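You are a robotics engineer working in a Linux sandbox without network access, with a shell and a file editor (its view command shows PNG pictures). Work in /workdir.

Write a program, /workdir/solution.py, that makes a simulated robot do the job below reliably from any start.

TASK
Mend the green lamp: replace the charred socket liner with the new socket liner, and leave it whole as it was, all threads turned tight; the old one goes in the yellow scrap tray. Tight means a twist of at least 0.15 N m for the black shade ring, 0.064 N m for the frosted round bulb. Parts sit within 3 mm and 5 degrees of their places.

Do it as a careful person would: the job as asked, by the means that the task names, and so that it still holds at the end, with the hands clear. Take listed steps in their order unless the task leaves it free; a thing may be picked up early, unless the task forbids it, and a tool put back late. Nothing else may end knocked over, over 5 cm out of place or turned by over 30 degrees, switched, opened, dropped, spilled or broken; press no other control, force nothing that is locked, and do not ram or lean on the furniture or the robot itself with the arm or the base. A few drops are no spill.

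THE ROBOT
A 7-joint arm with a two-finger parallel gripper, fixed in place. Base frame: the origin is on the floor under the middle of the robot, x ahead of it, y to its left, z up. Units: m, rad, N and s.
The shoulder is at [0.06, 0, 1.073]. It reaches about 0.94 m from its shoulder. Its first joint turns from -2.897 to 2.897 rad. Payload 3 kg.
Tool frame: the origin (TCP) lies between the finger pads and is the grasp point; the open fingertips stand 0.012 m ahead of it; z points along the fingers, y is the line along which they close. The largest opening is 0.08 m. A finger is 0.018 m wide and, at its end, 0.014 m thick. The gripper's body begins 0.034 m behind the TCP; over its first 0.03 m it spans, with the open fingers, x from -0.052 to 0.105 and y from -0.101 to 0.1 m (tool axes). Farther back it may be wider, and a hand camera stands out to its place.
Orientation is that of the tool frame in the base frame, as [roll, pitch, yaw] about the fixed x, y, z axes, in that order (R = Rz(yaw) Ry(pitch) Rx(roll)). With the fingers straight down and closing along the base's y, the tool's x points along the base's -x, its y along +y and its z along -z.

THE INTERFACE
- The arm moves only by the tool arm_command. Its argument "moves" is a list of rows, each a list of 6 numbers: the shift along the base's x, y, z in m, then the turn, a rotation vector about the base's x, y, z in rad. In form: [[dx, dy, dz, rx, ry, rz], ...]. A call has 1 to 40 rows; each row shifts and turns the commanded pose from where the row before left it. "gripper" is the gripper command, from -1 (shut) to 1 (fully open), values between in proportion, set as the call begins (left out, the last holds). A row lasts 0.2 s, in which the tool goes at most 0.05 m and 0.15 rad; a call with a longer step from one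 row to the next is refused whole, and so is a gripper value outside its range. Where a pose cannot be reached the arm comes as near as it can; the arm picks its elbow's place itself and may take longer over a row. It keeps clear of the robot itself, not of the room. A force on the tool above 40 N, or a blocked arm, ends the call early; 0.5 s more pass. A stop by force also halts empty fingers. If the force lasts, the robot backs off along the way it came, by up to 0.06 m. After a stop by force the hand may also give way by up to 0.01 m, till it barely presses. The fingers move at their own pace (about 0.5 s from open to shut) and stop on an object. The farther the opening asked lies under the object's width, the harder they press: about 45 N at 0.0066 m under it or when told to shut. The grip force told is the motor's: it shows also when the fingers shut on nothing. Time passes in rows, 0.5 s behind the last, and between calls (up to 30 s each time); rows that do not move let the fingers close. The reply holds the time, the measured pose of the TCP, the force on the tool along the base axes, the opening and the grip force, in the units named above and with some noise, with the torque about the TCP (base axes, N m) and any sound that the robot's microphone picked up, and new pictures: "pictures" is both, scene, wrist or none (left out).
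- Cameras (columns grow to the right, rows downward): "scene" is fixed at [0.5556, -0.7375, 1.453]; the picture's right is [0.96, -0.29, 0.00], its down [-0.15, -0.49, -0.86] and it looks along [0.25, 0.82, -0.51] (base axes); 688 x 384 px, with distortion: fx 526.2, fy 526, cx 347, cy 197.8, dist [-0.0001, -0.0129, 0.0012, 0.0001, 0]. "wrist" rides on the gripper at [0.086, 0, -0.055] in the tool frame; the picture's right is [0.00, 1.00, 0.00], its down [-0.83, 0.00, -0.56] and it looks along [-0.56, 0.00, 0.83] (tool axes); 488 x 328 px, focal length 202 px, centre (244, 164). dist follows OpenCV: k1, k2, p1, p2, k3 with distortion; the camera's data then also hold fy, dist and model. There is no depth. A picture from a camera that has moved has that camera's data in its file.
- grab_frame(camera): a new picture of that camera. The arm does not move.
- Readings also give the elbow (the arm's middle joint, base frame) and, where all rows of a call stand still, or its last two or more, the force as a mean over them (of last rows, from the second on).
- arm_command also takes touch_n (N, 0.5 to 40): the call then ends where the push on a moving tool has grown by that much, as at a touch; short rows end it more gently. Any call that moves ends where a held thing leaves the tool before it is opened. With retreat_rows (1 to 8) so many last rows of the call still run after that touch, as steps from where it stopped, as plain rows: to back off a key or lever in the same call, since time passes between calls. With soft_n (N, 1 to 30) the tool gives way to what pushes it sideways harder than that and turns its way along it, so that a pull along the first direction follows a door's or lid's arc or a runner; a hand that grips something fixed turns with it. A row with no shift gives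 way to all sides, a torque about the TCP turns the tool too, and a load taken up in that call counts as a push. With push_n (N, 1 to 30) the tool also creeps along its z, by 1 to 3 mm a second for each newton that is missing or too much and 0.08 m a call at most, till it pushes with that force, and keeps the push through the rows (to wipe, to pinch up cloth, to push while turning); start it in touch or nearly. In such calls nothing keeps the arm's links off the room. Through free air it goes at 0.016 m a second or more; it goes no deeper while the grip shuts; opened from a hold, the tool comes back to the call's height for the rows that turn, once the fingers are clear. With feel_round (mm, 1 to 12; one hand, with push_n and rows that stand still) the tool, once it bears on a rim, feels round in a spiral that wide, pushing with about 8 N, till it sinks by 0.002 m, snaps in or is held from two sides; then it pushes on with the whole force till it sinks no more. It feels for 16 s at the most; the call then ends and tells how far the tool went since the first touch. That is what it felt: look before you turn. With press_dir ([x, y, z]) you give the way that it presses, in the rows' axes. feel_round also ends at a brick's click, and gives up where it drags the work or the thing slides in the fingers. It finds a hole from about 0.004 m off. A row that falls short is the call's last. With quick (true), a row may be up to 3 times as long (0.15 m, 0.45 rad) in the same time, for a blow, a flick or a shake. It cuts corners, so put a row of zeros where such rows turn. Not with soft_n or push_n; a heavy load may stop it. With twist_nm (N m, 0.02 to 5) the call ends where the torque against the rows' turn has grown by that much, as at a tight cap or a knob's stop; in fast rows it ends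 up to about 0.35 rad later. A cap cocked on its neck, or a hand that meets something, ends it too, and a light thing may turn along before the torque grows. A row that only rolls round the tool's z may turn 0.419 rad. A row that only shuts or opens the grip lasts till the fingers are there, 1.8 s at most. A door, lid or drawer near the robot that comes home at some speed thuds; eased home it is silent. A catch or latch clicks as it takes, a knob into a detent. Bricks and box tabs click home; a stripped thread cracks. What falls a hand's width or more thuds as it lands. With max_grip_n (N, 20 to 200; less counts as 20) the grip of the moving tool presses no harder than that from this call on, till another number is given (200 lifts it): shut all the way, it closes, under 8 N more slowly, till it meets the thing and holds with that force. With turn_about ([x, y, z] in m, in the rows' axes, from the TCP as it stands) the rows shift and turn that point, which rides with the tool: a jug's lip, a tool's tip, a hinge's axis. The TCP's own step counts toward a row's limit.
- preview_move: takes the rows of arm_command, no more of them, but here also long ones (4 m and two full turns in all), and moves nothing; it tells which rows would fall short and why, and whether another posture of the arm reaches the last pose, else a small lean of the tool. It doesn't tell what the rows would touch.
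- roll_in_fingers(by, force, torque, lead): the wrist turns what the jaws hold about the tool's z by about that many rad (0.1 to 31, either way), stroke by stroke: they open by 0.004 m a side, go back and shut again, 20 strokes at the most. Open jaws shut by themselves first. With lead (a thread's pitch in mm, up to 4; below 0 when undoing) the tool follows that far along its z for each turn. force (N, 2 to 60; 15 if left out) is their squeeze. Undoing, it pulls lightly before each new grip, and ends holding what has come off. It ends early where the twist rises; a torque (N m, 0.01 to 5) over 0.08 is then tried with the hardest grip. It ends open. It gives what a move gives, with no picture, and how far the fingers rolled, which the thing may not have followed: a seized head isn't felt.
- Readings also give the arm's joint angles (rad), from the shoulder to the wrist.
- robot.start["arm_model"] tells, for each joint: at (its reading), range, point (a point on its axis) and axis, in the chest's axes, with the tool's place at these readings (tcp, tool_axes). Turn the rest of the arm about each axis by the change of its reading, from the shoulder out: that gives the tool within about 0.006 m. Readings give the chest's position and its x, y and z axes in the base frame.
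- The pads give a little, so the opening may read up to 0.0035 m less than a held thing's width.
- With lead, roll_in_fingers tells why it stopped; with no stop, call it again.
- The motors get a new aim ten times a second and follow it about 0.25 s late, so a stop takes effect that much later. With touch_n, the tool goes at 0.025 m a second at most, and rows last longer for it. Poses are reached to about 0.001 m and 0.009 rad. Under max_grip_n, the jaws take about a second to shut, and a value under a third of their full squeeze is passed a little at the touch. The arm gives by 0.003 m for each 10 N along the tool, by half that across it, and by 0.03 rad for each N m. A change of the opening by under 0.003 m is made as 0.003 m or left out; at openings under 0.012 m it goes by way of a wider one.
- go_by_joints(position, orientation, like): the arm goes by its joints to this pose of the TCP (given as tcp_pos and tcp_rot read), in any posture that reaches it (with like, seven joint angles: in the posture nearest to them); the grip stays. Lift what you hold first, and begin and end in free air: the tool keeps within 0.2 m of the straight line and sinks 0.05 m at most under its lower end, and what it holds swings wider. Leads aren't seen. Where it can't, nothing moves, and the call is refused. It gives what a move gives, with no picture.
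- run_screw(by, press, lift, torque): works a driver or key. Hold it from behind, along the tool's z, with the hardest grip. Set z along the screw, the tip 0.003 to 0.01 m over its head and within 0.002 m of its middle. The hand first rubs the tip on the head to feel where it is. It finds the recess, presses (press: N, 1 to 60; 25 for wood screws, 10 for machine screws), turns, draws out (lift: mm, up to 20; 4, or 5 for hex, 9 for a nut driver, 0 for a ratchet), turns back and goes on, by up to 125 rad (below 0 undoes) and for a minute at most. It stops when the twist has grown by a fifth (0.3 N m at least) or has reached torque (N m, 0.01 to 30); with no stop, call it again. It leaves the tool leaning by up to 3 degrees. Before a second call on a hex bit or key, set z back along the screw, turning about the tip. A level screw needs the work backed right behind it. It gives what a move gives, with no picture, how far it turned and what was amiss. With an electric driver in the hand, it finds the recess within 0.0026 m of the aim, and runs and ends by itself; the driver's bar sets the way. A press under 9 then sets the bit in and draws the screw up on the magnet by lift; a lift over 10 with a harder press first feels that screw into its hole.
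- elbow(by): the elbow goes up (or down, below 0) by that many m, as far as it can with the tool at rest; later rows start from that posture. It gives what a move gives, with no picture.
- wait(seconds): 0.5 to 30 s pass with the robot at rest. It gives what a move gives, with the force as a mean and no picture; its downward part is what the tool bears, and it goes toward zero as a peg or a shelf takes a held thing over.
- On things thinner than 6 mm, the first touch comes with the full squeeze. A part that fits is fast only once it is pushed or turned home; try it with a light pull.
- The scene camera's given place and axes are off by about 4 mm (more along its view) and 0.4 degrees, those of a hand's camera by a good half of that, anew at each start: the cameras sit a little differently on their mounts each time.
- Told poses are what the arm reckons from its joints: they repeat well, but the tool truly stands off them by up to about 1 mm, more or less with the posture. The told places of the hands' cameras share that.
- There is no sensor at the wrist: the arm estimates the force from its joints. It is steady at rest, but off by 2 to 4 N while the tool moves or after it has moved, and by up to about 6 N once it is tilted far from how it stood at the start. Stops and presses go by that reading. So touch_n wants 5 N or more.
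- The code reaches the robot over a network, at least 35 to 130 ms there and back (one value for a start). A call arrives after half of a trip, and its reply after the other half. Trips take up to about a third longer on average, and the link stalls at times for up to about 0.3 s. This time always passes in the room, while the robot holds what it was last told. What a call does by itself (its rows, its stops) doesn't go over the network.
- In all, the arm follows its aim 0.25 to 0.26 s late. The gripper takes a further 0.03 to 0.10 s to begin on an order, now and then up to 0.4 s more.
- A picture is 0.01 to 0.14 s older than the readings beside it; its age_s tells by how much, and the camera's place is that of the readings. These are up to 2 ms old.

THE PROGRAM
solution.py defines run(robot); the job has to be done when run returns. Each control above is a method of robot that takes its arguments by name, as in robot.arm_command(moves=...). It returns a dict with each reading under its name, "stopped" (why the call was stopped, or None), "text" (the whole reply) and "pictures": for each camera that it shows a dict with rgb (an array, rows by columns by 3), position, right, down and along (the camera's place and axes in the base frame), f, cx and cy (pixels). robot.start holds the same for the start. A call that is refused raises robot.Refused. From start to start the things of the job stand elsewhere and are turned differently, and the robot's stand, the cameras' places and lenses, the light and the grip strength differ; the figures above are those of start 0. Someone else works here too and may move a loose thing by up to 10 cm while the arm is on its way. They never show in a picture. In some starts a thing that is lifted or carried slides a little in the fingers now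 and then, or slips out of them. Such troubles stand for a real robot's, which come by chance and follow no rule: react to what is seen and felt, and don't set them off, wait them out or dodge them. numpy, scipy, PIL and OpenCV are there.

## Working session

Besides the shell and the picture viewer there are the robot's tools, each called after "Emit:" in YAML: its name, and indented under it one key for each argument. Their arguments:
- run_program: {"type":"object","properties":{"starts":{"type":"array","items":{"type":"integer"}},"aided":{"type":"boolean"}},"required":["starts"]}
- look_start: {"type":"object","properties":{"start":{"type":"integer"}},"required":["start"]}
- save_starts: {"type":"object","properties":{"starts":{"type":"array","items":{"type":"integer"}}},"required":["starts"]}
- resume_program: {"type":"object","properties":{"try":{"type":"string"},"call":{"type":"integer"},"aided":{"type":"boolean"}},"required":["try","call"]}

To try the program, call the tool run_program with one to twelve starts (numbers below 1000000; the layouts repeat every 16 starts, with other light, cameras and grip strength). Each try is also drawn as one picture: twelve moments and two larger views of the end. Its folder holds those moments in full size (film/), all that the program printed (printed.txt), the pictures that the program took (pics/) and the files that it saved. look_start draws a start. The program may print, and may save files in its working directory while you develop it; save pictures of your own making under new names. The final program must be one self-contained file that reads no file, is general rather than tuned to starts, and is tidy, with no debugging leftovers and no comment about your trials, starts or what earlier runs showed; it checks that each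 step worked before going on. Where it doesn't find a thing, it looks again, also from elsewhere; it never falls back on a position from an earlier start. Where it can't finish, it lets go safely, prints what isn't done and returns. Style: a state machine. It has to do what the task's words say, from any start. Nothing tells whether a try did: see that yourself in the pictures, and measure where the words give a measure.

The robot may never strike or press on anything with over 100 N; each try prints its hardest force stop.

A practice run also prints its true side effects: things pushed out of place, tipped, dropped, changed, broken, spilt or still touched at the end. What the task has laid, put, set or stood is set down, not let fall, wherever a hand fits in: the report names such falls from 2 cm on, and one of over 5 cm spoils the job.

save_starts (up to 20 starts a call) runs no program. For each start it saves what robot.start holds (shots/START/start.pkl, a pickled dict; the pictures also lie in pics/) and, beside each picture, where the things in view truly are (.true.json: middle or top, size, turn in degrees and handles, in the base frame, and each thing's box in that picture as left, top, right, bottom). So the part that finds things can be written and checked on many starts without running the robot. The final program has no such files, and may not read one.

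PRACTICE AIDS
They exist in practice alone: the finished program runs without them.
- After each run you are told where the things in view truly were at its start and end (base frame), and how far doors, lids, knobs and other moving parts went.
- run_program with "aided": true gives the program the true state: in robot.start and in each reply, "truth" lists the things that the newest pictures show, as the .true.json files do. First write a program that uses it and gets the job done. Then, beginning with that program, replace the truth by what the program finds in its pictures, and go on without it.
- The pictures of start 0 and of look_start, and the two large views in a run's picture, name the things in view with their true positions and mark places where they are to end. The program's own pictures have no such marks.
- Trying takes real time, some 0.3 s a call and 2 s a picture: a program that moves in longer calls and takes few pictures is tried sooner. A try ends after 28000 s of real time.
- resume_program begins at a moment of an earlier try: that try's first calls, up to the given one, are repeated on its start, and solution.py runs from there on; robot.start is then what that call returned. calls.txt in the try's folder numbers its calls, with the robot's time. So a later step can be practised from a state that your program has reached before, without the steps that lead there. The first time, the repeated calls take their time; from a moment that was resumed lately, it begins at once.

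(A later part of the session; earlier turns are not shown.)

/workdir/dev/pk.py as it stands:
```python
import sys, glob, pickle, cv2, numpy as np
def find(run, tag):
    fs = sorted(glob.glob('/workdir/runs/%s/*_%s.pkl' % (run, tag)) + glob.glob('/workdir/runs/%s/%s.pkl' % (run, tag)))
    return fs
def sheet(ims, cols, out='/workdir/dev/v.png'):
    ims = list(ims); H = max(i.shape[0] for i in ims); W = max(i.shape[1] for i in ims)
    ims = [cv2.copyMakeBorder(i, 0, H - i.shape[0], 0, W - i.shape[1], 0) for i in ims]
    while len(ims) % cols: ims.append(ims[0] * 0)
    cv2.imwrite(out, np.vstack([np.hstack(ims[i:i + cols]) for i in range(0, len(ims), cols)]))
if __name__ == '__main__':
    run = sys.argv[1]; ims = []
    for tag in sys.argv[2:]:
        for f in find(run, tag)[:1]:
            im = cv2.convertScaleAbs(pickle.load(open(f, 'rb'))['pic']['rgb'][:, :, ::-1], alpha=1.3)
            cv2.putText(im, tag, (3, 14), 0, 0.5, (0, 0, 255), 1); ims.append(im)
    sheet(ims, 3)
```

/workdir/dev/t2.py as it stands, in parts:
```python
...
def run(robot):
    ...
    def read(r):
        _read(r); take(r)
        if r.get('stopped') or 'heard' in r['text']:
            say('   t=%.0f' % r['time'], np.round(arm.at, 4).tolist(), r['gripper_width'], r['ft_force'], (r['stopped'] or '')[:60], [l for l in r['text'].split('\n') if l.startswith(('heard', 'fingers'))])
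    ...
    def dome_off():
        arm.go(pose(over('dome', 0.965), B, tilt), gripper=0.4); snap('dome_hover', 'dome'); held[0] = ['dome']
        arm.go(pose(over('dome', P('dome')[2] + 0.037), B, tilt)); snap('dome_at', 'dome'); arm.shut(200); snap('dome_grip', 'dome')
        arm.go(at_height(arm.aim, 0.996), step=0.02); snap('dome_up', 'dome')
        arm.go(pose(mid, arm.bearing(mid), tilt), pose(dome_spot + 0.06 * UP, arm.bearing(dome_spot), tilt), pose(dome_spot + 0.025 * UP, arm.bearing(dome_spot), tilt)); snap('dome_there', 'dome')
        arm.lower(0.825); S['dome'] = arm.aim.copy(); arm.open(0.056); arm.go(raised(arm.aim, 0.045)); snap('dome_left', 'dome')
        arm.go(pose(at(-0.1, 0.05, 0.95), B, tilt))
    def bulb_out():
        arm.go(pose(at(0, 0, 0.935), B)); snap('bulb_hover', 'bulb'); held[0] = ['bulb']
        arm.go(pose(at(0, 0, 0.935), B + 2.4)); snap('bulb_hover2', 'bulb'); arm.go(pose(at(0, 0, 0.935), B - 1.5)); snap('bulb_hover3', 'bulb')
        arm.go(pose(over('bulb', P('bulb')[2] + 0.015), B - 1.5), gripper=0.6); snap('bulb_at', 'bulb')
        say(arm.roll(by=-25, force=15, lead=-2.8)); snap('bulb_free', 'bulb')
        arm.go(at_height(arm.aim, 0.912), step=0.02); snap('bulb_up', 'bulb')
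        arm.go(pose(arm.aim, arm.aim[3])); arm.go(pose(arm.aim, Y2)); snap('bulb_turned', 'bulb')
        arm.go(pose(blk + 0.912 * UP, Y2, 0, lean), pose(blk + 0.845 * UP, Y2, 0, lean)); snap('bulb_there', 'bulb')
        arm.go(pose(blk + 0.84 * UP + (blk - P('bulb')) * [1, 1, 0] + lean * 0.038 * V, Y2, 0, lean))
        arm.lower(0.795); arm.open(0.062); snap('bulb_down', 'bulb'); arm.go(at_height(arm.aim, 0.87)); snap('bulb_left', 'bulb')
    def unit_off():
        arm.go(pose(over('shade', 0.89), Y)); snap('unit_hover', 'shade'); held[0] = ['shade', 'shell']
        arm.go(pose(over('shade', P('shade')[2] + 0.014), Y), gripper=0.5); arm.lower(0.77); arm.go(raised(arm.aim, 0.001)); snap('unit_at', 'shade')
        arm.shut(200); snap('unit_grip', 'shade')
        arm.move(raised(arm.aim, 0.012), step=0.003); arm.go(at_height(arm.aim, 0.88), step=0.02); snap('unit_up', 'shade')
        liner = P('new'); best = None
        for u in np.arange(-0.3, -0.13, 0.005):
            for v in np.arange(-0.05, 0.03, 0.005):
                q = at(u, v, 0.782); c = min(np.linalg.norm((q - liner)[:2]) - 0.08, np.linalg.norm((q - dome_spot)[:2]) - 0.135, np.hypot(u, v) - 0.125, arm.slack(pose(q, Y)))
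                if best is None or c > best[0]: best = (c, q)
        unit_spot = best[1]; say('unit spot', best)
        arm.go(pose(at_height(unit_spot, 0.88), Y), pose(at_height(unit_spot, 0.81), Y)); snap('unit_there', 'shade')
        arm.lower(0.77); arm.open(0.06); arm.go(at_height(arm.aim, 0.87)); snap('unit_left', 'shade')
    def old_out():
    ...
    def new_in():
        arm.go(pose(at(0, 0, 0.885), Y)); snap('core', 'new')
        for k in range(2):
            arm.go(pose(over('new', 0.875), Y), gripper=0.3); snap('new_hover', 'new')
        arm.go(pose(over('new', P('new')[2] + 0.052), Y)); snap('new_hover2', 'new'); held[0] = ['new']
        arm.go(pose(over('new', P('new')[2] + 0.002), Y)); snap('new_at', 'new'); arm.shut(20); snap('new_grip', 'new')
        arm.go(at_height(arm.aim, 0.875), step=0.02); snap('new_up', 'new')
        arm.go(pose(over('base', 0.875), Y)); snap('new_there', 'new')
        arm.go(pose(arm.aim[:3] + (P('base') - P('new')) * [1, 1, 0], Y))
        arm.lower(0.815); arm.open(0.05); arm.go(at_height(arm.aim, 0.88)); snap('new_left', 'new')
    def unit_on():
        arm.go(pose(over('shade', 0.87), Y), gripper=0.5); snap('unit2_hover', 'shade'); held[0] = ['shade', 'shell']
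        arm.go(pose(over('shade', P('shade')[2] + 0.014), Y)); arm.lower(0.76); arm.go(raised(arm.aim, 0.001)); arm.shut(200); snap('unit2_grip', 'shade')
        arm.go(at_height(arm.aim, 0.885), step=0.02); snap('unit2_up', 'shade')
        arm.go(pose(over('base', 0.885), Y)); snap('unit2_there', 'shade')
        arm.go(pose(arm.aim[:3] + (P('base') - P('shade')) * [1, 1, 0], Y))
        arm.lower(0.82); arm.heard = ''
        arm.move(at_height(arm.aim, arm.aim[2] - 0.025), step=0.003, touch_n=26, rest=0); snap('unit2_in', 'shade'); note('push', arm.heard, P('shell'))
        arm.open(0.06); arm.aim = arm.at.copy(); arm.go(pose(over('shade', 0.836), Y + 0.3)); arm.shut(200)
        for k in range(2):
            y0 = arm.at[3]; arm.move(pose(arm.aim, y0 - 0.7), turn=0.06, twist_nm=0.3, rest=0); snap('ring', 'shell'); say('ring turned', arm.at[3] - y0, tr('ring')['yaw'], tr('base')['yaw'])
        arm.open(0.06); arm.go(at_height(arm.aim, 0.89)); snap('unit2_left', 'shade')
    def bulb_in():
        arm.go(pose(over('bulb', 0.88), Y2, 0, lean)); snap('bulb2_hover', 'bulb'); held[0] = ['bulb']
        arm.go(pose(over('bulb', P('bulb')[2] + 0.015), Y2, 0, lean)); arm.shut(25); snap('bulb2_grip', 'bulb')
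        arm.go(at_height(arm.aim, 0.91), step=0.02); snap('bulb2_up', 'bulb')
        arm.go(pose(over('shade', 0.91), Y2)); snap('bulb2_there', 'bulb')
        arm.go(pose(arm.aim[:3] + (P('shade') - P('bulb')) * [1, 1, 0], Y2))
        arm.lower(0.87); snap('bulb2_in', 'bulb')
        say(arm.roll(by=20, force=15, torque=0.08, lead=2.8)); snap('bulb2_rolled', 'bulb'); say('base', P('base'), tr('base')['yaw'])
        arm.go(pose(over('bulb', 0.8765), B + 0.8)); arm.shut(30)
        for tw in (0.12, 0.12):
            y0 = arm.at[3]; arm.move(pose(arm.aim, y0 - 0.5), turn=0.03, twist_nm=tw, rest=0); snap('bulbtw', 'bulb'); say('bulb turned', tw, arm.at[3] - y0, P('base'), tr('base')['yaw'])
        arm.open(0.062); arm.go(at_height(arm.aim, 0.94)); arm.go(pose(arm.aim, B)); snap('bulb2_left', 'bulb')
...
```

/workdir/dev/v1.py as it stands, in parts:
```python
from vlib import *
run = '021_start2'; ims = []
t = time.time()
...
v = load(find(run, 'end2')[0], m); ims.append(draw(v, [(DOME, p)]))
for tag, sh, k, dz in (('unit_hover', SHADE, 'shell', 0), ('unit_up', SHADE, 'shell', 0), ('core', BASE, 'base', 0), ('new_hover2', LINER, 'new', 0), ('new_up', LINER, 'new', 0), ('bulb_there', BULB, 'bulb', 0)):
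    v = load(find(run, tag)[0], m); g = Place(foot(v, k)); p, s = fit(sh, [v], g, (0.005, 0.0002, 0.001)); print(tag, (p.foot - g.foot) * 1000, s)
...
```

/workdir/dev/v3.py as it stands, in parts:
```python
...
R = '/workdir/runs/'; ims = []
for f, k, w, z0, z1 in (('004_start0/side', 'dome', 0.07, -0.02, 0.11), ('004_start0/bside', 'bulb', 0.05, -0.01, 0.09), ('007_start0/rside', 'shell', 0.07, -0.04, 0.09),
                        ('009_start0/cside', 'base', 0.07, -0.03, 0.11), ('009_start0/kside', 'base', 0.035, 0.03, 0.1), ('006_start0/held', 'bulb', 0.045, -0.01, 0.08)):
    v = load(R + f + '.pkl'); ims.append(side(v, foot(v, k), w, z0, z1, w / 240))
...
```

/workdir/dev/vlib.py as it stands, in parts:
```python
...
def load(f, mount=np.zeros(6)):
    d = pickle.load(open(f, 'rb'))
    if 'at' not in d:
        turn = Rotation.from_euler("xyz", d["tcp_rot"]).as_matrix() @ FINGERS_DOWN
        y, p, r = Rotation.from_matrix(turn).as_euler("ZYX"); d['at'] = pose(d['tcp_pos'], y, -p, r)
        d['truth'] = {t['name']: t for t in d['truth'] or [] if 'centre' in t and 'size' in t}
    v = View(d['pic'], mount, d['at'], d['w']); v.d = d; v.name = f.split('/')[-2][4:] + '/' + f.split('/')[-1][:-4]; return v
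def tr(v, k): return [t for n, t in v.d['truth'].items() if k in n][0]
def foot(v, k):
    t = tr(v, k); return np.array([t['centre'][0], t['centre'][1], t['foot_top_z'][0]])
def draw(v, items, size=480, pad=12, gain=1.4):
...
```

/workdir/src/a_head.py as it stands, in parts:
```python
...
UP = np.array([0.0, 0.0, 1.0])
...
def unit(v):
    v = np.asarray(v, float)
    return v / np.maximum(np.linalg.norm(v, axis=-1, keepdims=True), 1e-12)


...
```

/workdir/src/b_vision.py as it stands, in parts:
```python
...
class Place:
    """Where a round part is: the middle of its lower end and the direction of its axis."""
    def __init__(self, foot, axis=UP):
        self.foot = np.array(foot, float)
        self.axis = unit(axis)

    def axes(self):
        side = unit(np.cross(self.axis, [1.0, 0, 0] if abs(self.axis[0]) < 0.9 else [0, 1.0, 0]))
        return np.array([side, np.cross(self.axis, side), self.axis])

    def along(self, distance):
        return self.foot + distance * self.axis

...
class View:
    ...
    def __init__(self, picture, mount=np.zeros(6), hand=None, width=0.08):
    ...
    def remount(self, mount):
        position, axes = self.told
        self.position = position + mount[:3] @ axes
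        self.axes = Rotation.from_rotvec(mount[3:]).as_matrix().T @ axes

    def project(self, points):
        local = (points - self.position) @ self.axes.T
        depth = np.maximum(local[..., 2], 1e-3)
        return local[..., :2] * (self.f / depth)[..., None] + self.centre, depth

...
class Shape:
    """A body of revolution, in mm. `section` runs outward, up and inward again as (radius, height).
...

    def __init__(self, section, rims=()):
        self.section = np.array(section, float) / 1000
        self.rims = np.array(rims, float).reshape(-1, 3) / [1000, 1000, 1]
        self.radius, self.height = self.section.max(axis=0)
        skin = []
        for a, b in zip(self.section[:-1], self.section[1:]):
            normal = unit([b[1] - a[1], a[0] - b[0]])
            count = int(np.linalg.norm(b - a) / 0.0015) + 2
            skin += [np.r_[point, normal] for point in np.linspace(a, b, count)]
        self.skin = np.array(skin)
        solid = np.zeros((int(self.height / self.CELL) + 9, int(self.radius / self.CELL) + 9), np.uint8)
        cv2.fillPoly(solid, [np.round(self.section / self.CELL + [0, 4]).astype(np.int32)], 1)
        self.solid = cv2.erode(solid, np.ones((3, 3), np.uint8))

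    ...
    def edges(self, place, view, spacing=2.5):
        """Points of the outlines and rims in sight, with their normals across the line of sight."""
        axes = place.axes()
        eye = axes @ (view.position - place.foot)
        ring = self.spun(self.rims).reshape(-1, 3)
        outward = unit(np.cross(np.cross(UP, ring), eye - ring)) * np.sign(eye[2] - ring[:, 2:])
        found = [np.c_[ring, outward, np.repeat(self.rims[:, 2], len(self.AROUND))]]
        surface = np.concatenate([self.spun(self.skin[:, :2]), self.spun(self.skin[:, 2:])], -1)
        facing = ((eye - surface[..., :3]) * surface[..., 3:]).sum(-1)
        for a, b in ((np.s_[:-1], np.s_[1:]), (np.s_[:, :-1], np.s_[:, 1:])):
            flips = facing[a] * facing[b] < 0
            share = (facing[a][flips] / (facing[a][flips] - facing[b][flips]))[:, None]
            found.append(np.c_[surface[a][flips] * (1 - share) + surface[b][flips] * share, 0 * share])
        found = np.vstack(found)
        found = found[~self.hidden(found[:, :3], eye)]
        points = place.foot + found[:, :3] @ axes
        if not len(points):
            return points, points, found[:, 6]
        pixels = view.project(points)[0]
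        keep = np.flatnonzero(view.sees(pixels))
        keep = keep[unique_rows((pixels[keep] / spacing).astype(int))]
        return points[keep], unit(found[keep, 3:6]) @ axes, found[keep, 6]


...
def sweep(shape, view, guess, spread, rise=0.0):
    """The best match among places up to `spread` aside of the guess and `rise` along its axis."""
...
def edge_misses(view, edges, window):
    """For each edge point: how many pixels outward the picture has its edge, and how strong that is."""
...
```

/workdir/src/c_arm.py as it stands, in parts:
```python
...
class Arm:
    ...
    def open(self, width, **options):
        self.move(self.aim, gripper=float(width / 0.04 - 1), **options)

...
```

View /workdir/dev/v.png

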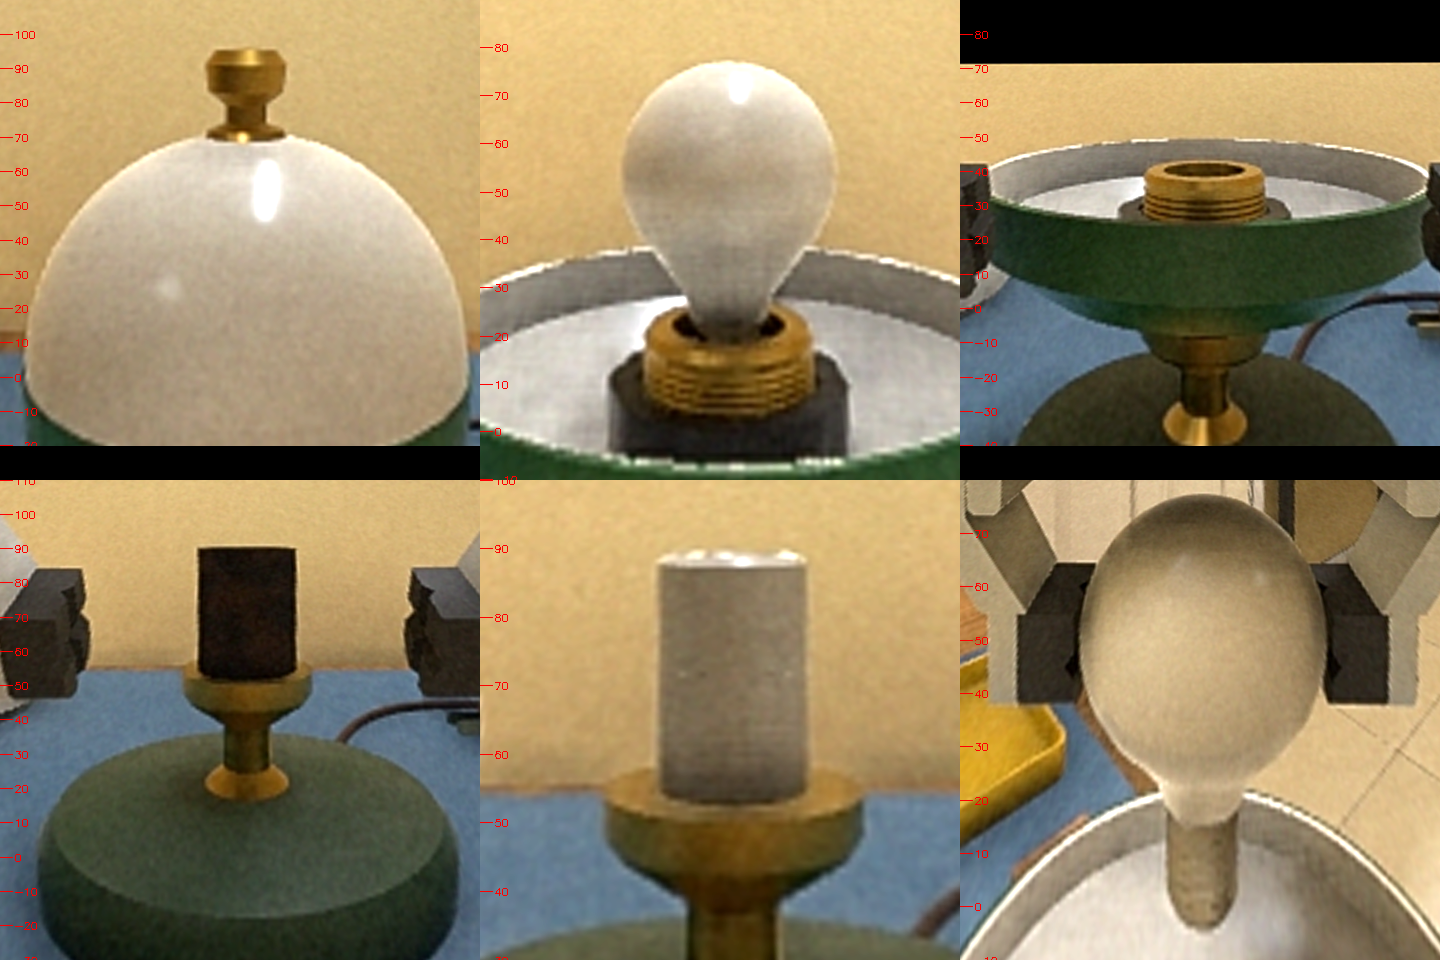

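```bash
cd /workdir && python - <<'EOF'
import re
s = open('src/b_vision.py').read()
s = s.replace('''    def __init__(self, section, rims=()):
        self.section = np.array(section, float) / 1000''', '''    def __init__(self, section, rims=(), sunk=-1.0):
        self.section = np.array(section, float) / 1000
        self.sunk = sunk / 1000''')
s = s.replace('''        found = np.vstack(found)
        found = found[~self''', '''        found = np.vstack(found)
        found = found[found[:, 2] > self.sunk]
        found = found[~self''')
open('src/b_vision.py', 'w').write(s)
EOF
cat > src/b_shapes.py <<'EOF'


FINGER_OUTLINE = np.array([[x, y, z] for x in (-0.009, 0.009)
                           for y, z in ((0.001, 0.013), (0.015, 0.013), (0.001, -0.012), (0.006, -0.04), (0.04, -0.04))])
DOME = Shape([(0, 0)] + [(62 * np.cos(a), 71 * np.sin(a)) for a in np.radians(np.arange(0, 81, 8))]
             + [(11.5, 70.5), (11.5, 72), (5.7, 74), (5.7, 80), (11.7, 85), (11.7, 91), (9, 95), (0, 95)], sunk=8)
BULB = Shape([(0, 0), (3, 0), (6.5, 4), (6.5, 21), (8, 22), (9, 27), (12.5, 33), (16, 38)]
             + [(22.3 * np.cos(a), 53.5 + 22.3 * np.sin(a)) for a in np.radians(np.arange(-30, 91, 10))])
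LINER = Shape([(11.8, 0), (14.2, 0), (14.2, 35), (11.8, 35), (11.8, 0)], [(11.8, 35, -1), (14.2, 35, 0)])
SHADE = Shape([(12, 0), (20, 0), (20, 11), (48, 13), (60, 22), (63, 26), (63, 40), (61.5, 40), (61.5, 28), (48, 17), (17.5, 15), (17.5, 36), (15.5, 39), (12, 39), (12, 0)],
              [(63, 40, 1), (61.5, 40, -1), (12, 39, -1)])
BASE = Shape([(0, 0), (58, 0), (58, 10), (52, 16), (12, 22), (6.5, 26), (6.5, 41), (18.5, 48), (18.5, 54), (10.9, 54), (10.9, 88), (7.5, 88), (7.5, 72), (0, 72)], [(7.5, 88, -1), (10.9, 88, 0)])
HOLE = Shape([(7.5, 0), (7.6, 0), (7.6, 0.1)], [(7.5, 0, -1)])
EOF
cat > dev/ba.py <<'EOF'
from vlib import *
import scipy.sparse as sp, scipy.sparse.linalg as sl
SH = dict(DOME=DOME, BULB=BULB, LINER=LINER, SHADE=SHADE, BASE=BASE)
KEY = dict(DOME='dome', BULB='bulb', LINER='new', SHADE='shell', BASE='base')
runs = ['020_start1', '021_start0', '021_start2', '021_start3', '021_start5', '021_start8', '021_start12', '021_start4', '021_start15']
groups = [  # shape, tags, held
 ('DOME', ['cal', 'calt', 'dome_hover', 'dome_at'], 0), ('DOME', ['dome_up'], 1), ('DOME', ['dome_there'], 1), ('DOME', ['dome_left'], 0), ('DOME', ['end', 'end2'], 0),
 ('SHADE', ['bulb_hover', 'bulb_hover2', 'bulb_hover3'], 0), ('SHADE', ['unit_hover', 'unit_at'], 0), ('SHADE', ['unit_up'], 1), ('SHADE', ['unit_left'], 0), ('SHADE', ['unit2_there'], 1), ('SHADE', ['unit2_left'], 0),
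 ('BULB', ['bulb_hover', 'bulb_hover2', 'bulb_hover3', 'bulb_at'], 2), ('BULB', ['bulb_turned'], 1), ('BULB', ['bulb_there'], 1), ('BULB', ['bulb2_up'], 1), ('BULB', ['bulb2_hover', 'bulb_left'], 2),
 ('BASE', ['core'], 0), ('BASE', ['old_up'], 0), ('LINER', ['new_hover', 'new_hover2', 'new_at'], 0), ('LINER', ['new_up'], 1), ('LINER', ['new_there'], 1)]
obs = []; mounts = {}
def add(run, key, name, files, held):
    m = mounts.setdefault(key, np.zeros(6)); vs = []
    for f in files:
        v = load(f)
        if KEY[name] not in ' '.join(v.d['truth']): continue
        if held == 1: v.clear[3:-12, 3:-3] = 1
        v.slopes = None; vs.append(v)
    if not vs: return
    vs = [v for v in vs if np.linalg.norm(foot(v, KEY[name]) - foot(vs[0], KEY[name])) < 0.0015 and tr(v, KEY[name])['tilt'] <= 1]
    if vs: obs.append(dict(name=name, views=vs, m=key, guess=Place(foot(vs[0], KEY[name])), place=Place(foot(vs[0], KEY[name])), held=held))
for run in runs:
    for name, tags, held in groups:
        if run == '021_start3' and tags[0] in ('unit_up',): continue
        if run == '021_start8' and name == 'BULB' and held == 1: continue
        add(run, run.split('_')[1], name, [f for t in tags for f in find(run, t)[:3]], held)
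for name, fs in (('DOME', ['004_start0/side']), ('BULB', ['004_start0/bside']), ('SHADE', ['007_start0/rside', '007_start0/rtop']), ('BASE', ['009_start0/kside', '009_start0/ktop', '009_start0/k88'])):
    add('', 'start0', name, ['/workdir/runs/%s.pkl' % f for f in fs], 0)
print(len(obs), 'groups', sum(len(o['views']) for o in obs), 'views')
col = {}; n = 0
for k in mounts: col[k] = n; n += 6
verts = {}
for k, s in SH.items():
    pts = np.unique(np.round(np.vstack([s.section, s.rims[:, :2]]), 7), axis=0)
    idx = lambda A: [int(np.argmin(np.linalg.norm(pts - a, axis=1))) for a in A]
    verts[k] = dict(p=pts.copy(), p0=pts.copy(), sec=idx(s.section), rim=idx(s.rims[:, :2]), sign=s.rims[:, 2], sunk=s.sunk); col[k] = n; n += 2 * len(pts)
for o in obs: o['col'] = n; n += 6
for it, window in enumerate((4, 3, 3, 2.5, 2.5, 2, 2, 1.5, 1.5, 1.5)):
    A = np.zeros((n, n)); b = np.zeros(n); sup = {}
    for o in obs:
        s = SH[o['name']]; V = verts[o['name']]; pl = o['place']; mid = pl.along(s.height / 2)
        for v in o['views']:
            v.remount(mounts[o['m']]); P, N, sg = e = s.edges(pl, v, 3)
            if len(P) < 12: continue
            miss, st = edge_misses(v, e, window)
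            scale = v.f / v.project(P)[1] / np.linalg.norm(N @ v.axes[:2].T, axis=1)
            loc = (P - pl.foot) @ pl.axes().T; Nl = N @ pl.axes().T; rz = np.c_[np.hypot(loc[:, 0], loc[:, 1]), loc[:, 2]]
            nrz = np.c_[(Nl[:, :2] * unit(loc[:, :2])).sum(1), Nl[:, 2]]
            a0, a1 = s.section[:-1], s.section[1:]; t = np.clip(((rz[:, None] - a0) * (a1 - a0)).sum(-1) / ((a1 - a0) ** 2).sum(-1), 0, 1)
            seg = np.argmin(np.linalg.norm(a0 + t[..., None] * (a1 - a0) - rz[:, None], axis=-1), 1); t = t[np.arange(len(P)), seg]
            Jv = np.zeros((len(P), len(V['p']), 2)); sec = np.array(V['sec'])
            Jv[np.arange(len(P)), sec[seg]] += nrz * (1 - t)[:, None]; Jv[np.arange(len(P)), sec[seg + 1]] += nrz * t[:, None]
            J = np.c_[N, np.cross(P - mid, N), -N @ v.axes.T, -np.cross(P - v.position, N) @ v.axes.T, Jv.reshape(len(P), -1)] * scale[:, None]
            ids = np.r_[o['col'] + np.arange(6), col[o['m']] + np.arange(6), col[o['name']] + np.arange(2 * len(V['p']))]
            w = st ** 2 / (st ** 2 + 64) / (1 + (miss / (0.5 * window)) ** 2) ** 2
            A[np.ix_(ids, ids)] += (J.T * w) @ J; b[ids] += (J.T * w) @ miss
            sup.setdefault(o['name'], []).append(np.mean((st > 5) & (np.abs(miss) < 0.6)))
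        sig = np.r_[.0006, .0006, .0004 if o['held'] else .0003, [0.015 if o['held'] else 0.002] * 3]
        ids = o['col'] + np.arange(6); A[ids, ids] += sig ** -2; b[ids] -= np.r_[pl.foot - o['guess'].foot, np.cross(UP, pl.axis)] / sig ** 2
    for k, m in mounts.items():
        sig = np.repeat([0.002, 0.004], 3); ids = col[k] + np.arange(6); A[ids, ids] += sig ** -2; b[ids] -= m / sig ** 2
    for k, V in verts.items():
        sig = np.full(V['p'].shape, 0.0005 if it < 3 else 0.0015); sig[V['p0'][:, 0] < 1e-4, 0] = 1e-6; sig[V['p0'][:, 1] < 1e-4, 1] = 1e-6
        if k in ('DOME', 'BULB'): sig[:, 1] = np.minimum(sig[:, 1], 0.0004)
        if it < 2: sig *= 0.01
        ids = col[k] + np.arange(sig.size); A[ids, ids] += sig.ravel() ** -2; b[ids] -= (V['p'] - V['p0']).ravel() / sig.ravel() ** 2
    x = np.linalg.solve(A, b)
    for k in mounts: mounts[k] += x[col[k]:col[k] + 6]
    for k, V in verts.items():
        V['p'] += x[col[k]:col[k] + V['p'].size].reshape(-1, 2)
        SH[k] = Shape(V['p'][V['sec']] * 1000, np.c_[V['p'][V['rim']].reshape(-1, 2) * 1000, V['sign']], V['sunk'] * 1000)
    for o in obs:
        c = x[o['col']:o['col'] + 6]; s = SH[o['name']]; mid = o['place'].along(s.height / 2); ax = Rotation.from_rotvec(c[3:]).apply(o['place'].axis); o['place'] = Place(mid + c[:3] - ax * s.height / 2, ax)
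    print(it, {k: round(np.mean(v), 2) for k, v in sup.items()}, flush=True)
for k, m in mounts.items(): print(k, m * 1000)
for k, s in SH.items(): print(k, [tuple(np.round(p * 1000, 1).tolist()) for p in s.section])
for k in SH:
    d = np.array([o['place'].foot - o['guess'].foot for o in obs if o['name'] == k]) * 1000; print(k, d.mean(0), d.std(0))
pickle.dump(mounts, open('/workdir/dev/mounts.pkl', 'wb'))
ims = []
for o in obs:
    if o['m'] == 'start2' and o['views'][-1].name.split('/')[1][3:] in ('dome_at', 'end2', 'unit_at', 'unit_up', 'core', 'new_at', 'new_up', 'bulb_there', 'bulb_left'):
        ims.append(draw(o['views'][-1], [(SH[o['name']], o['place'])]))
sheet(ims, 3)
EOF
cd dev && time python ba.py
```

```text
130 groups 244 views
0 {'DOME': np.float64(0.14), 'SHADE': np.float64(0.15), 'BULB': np.float64(0.2), 'BASE': np.float64(0.12), 'LINER': np.float64(0.13)}
1 {'DOME': np.float64(0.23), 'SHADE': np.float64(0.21), 'BULB': np.float64(0.38), 'BASE': np.float64(0.3), 'LINER': np.float64(0.21)}
2 {'DOME': np.float64(0.25), 'SHADE': np.float64(0.23), 'BULB': np.float64(0.47), 'BASE': np.float64(0.46), 'LINER': np.float64(0.29)}
3 {'DOME': np.float64(0.32), 'SHADE': np.float64(0.26), 'BULB': np.float64(0.56), 'BASE': np.float64(0.58), 'LINER': np.float64(0.38)}
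4 {'DOME': np.float64(0.39), 'SHADE': np.float64(0.3), 'BULB': np.float64(0.58), 'BASE': np.float64(0.65), 'LINER': np.float64(0.46)}
5 {'DOME': np.float64(0.51), 'SHADE': np.float64(0.35), 'BULB': np.float64(0.6), 'BASE': np.float64(0.69), 'LINER': np.float64(0.58)}
6 {'DOME': np.float64(0.62), 'SHADE': np.float64(0.39), 'BULB': np.float64(0.61), 'BASE': np.float64(0.71), 'LINER': np.float64(0.61)}
7 {'DOME': np.float64(0.7), 'SHADE': np.float64(0.44), 'BULB': np.float64(0.63), 'BASE': np.float64(0.72), 'LINER': np.float64(0.63)}
8 {'DOME': np.float64(0.74), 'SHADE': np.float64(0.47), 'BULB': np.float64(0.64), 'BASE': np.float64(0.73), 'LINER': np.float64(0.65)}
9 {'DOME': np.float64(0.77), 'SHADE': np.float64(0.49), 'BULB': np.float64(0.66), 'BASE': np.float64(0.73), 'LINER': np.float64(0.66)}
start1 [-1.4   1.1  -0.71 -3.78 -7.19  0.75]
start0 [1.01 0.07 0.53 4.97 0.01 0.58]
start2 [ 0.41  0.31  0.49  4.68 -3.78  2.93]
start3 [ 0.48 -0.45  0.16 -1.04 -0.24 -3.69]
start5 [ 1.62  0.72 -3.91  6.22  0.39  1.43]
start8 [ 0.38  1.93  1.05  3.05 -0.68  1.8 ]
start12 [-1.43  0.02 -1.51  6.22 -6.68 -4.22]
start4 [-1.37  1.55  1.    7.93 -4.87  3.33]
start15 [-0.35  1.23 -0.45  3.36  3.42  1.11]
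DOME [(0.0, 0.0), (61.9, 0.0), (62.1, 10.0), (61.4, 19.8), (59.0, 29.3), (55.3, 37.9), (50.3, 45.7), (44.1, 52.8), (36.6, 59.0), (28.6, 64.0), (19.3, 67.5), (11.5, 69.9), (11.3, 70.5), (11.0, 71.4), (5.8, 73.9), (6.3, 79.0), (10.9, 82.7), (11.8, 90.6), (8.8, 94.6), (-0.0, 95.0)]
BULB [(-0.0, 0.0), (2.9, 0.0), (6.7, 3.9), (6.6, 21.3), (7.5, 22.3), (9.5, 27.0), (12.8, 33.0), (16.4, 38.0), (19.4, 42.1), (21.3, 45.9), (22.2, 49.8), (22.4, 53.6), (22.1, 57.5), (21.3, 61.0), (19.6, 64.6), (17.2, 68.2), (14.4, 70.9), (11.7, 72.8), (9.0, 74.2), (4.1, 75.6), (0.0, 75.8)]
LINER [(11.8, -0.0), (14.0, 0.0), (14.2, 35.5), (11.5, 34.6), (11.8, -0.0)]
SHADE [(12.0, -0.0), (19.9, 0.0), (20.0, 11.0), (47.2, 13.4), (58.9, 23.4), (62.0, 25.5), (61.6, 41.1), (60.2, 40.5), (61.4, 28.3), (48.0, 17.0), (16.2, 15.1), (18.1, 37.4), (16.3, 39.6), (11.8, 39.7), (12.0, -0.0)]
BASE [(0.0, -0.0), (57.3, -0.0), (57.7, 10.7), (54.2, 16.9), (11.9, 21.9), (6.7, 26.1), (6.5, 40.9), (16.7, 44.9), (19.0, 54.8), (11.0, 53.9), (10.9, 87.8), (7.2, 87.7), (7.3, 72.0), (0.0, 72.0)]
DOME [ 0.42  0.02 -0.05] [0.52 0.46 0.25]
BULB [0.25 0.02 0.02] [0.37 0.47 0.35]
LINER [ 0.64 -0.02  0.13] [0.47 0.38 0.31]
SHADE [-0.1  -0.57  0.05] [0.88 0.67 0.57]
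BASE [ 0.58 -0.23 -0.06] [0.28 0.4  0.17]
real	0m26.704s
user	0m24.636s
sys	0m1.995s
```

View /workdir/dev/v.png

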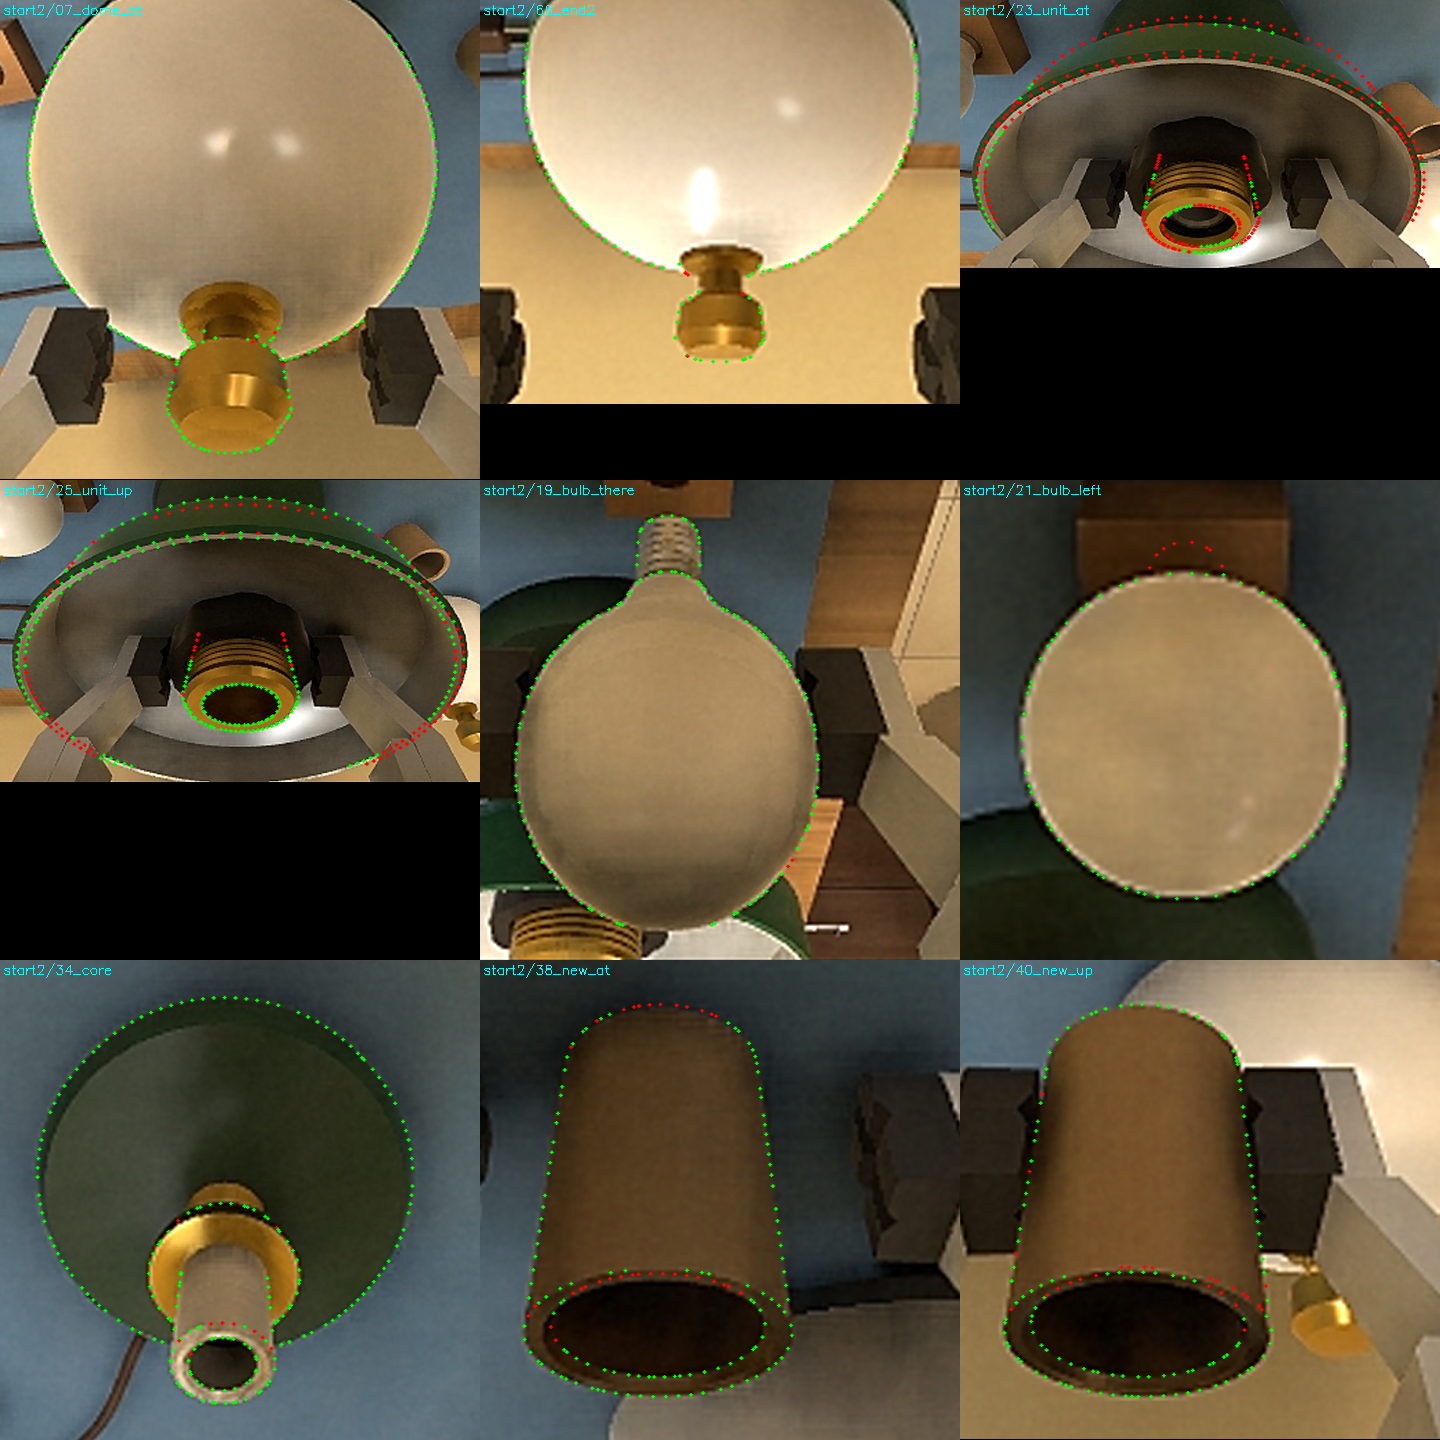

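```bash
cd /workdir && cat > src/b_shapes.py <<'EOF'


FINGER_OUTLINE = np.array([[x, y, z] for x in (-0.009, 0.009)
                           for y, z in ((0.001, 0.013), (0.015, 0.013), (0.001, -0.012), (0.006, -0.04), (0.04, -0.04))])
DOME = Shape([(0, 0), (61.9, 0), (62.1, 10), (61.4, 19.8), (59, 29.3), (55.3, 37.9), (50.3, 45.7), (44.1, 52.8), (36.6, 59), (28.6, 64), (19.3, 67.5), (11.4, 70), (11.2, 71.4), (6, 74), (6, 79), (11.3, 83), (11.8, 90.6), (8.8, 94.6), (0, 94.6)], sunk=8)
BULB = Shape([(0, 0), (3, 0), (6.6, 4), (6.6, 21.3), (7.5, 22.3), (9.5, 27), (12.8, 33), (16.4, 38)]
             + [(22.4 * np.cos(a), 53.5 + 22.4 * np.sin(a)) for a in np.radians(np.arange(-30, 91, 10))])
LINER = Shape([(11.3, 0), (14.1, 0), (14.1, 35), (11.3, 35), (11.3, 0)], [(11.3, 35, -1)])
SHADE = Shape([(12, 0), (20, 0), (20, 11), (47, 13.4), (56, 22), (61.6, 25), (61.6, 40), (60, 40), (60, 28), (48, 17), (17.5, 15), (17.5, 37), (16, 39), (11.8, 39), (12, 0)],
              [(61.6, 40, 1), (60, 40, -1), (11.8, 39, -1)])
BASE = Shape([(0, 0), (57.5, 0), (57.5, 10.7), (54, 17), (12, 22), (6.5, 26), (6.5, 41), (18.5, 47), (18.8, 54), (11, 54), (11, 88), (7.2, 88), (7.2, 72), (0, 72)], [(7.2, 88, -1)])
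HOLE = Shape([(7.5, 0), (7.6, 0), (7.6, 0.1)], [(7.5, 0, -1)])
EOF
cd dev && python - <<'EOF'
s = open('ba.py').read()
s = s.replace("obs = []; mounts = {}", "obs = []; mounts = pickle.load(open('/workdir/dev/mounts.pkl', 'rb'))")
s = s.replace("v.slopes = None; vs.append(v)", "vs.append(v)")
s = s.replace("    if vs: obs.append(dict(name=name, views=vs, m=key, guess=Place(foot(vs[0], KEY[name])), place=Place(foot(vs[0], KEY[name])), held=held))",
"""    if not vs: return
    g = Place(foot(vs[0], KEY[name]))
    for v in vs: v.remount(m)
    p = fit(SH[name], vs, g, (0.002, 0.0005, 0.005), start=sweep(SH[name], vs[0], g, 0.003)[0])[0]
    for v in vs: v.slopes = None
    obs.append(dict(name=name, views=vs, m=key, guess=g, place=p, held=held))""")
s = s.replace("(4, 3, 3, 2.5, 2.5, 2, 2, 1.5, 1.5, 1.5)", "(3, 3, 2.5, 2.5, 2.5, 2.5) + (2,) * 8 + (1.5,) * 10").replace("if it < 2: sig *= 0.01", "").replace("    print(it, {k: round(np.mean(v), 2) for k, v in sup.items()}, flush=True)", "    if it % 6 == 5: print(it, {k: round(float(np.mean(v)), 2) for k, v in sup.items()}, flush=True)")
s = s.replace("('dome_at', 'end2', 'unit_at', 'unit_up', 'core', 'new_at', 'new_up', 'bulb_there', 'bulb_left')", "('bulb_hover3', 'unit_at', 'unit_up', 'unit_left', 'unit2_left', 'new_at') and o['name'] != 'BULB'").replace("o['place'])]))", "o['place'])], 700))").replace("sheet(ims, 3)", "sheet(ims, 2)")
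open('ba.py', 'w').write(s)
EOF
time python ba.py
```

```text
130 groups 244 views
5 {'DOME': 0.89, 'SHADE': 0.76, 'BULB': 0.79, 'BASE': 0.86, 'LINER': 0.92}
11 {'DOME': 0.89, 'SHADE': 0.77, 'BULB': 0.8, 'BASE': 0.87, 'LINER': 0.93}
17 {'DOME': 0.9, 'SHADE': 0.78, 'BULB': 0.81, 'BASE': 0.87, 'LINER': 0.92}
23 {'DOME': 0.9, 'SHADE': 0.78, 'BULB': 0.81, 'BASE': 0.88, 'LINER': 0.92}
start1 [-2.49  1.79 -0.92 -0.47 -1.32  2.34]
start0 [ 1.08 -0.4   0.6   2.74 -0.34  0.87]
start2 [ 0.72 -0.58  0.42 -0.77 -5.55  2.4 ]
start3 [ 0.46 -0.6   0.43 -1.49 -0.07 -4.27]
start5 [ 2.32 -1.31 -7.88 -2.26 -0.99  2.28]
start8 [ 0.41  1.64  1.31  1.79 -0.94  2.24]
start12 [-2.37 -1.07 -1.77 -0.42 -2.05 -0.77]
start4 [-1.74  0.94  1.26  4.7  -2.82  1.38]
start15 [-0.35  0.8  -0.53  0.93  3.35  1.21]
DOME [(0.0, 0.0), (62.1, 0.0), (62.1, 10.2), (61.4, 19.8), (59.0, 29.4), (55.2, 38.0), (50.5, 45.5), (44.4, 52.6), (36.6, 59.0), (28.5, 63.9), (18.7, 67.4), (11.5, 69.9), (11.0, 71.1), (5.9, 73.6), (6.0, 78.1), (10.9, 82.3), (11.8, 90.3), (8.9, 94.3), (-0.0, 94.6)]
BULB [(0.0, 0.0), (2.9, 0.0), (6.8, 3.8), (6.7, 21.6), (7.8, 22.6), (9.6, 26.9), (13.0, 33.0), (16.7, 38.0), (19.5, 41.8), (21.3, 45.7), (22.3, 49.7), (22.5, 53.6), (22.1, 57.5), (21.3, 60.9), (19.7, 64.5), (17.0, 68.3), (14.0, 71.1), (10.9, 73.0), (8.7, 74.1), (4.0, 75.6), (0.0, 75.9)]
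LINER [(11.2, 0.0), (14.2, -0.0), (14.3, 35.3), (11.4, 34.5), (11.2, 0.0)]
SHADE [(11.9, -0.0), (20.5, -0.0), (20.0, 11.0), (47.1, 12.9), (55.7, 22.5), (62.0, 25.2), (61.6, 40.7), (60.2, 40.2), (56.6, 29.1), (48.0, 17.0), (16.0, 14.7), (18.1, 36.4), (16.3, 39.2), (11.8, 39.3), (11.9, -0.0)]
BASE [(0.0, -0.0), (57.3, -0.0), (57.7, 10.6), (54.6, 16.8), (11.9, 21.9), (6.6, 26.1), (6.7, 40.9), (16.9, 44.7), (19.1, 54.6), (11.1, 54.4), (11.0, 87.5), (7.2, 87.4), (7.2, 72.0), (0.0, 72.0)]
DOME [ 0.28 -0.1  -0.04] [0.46 0.35 0.24]
BULB [ 0.26  0.01 -0.  ] [0.36 0.41 0.26]
LINER [ 0.41  0.02 -0.03] [0.38 0.34 0.24]
SHADE [ 0.44 -0.09 -0.02] [0.48 0.3  0.18]
BASE [ 0.49 -0.31 -0.06] [0.4  0.4  0.11]
real	0m56.967s
user	0m55.355s
sys	0m1.788s
```

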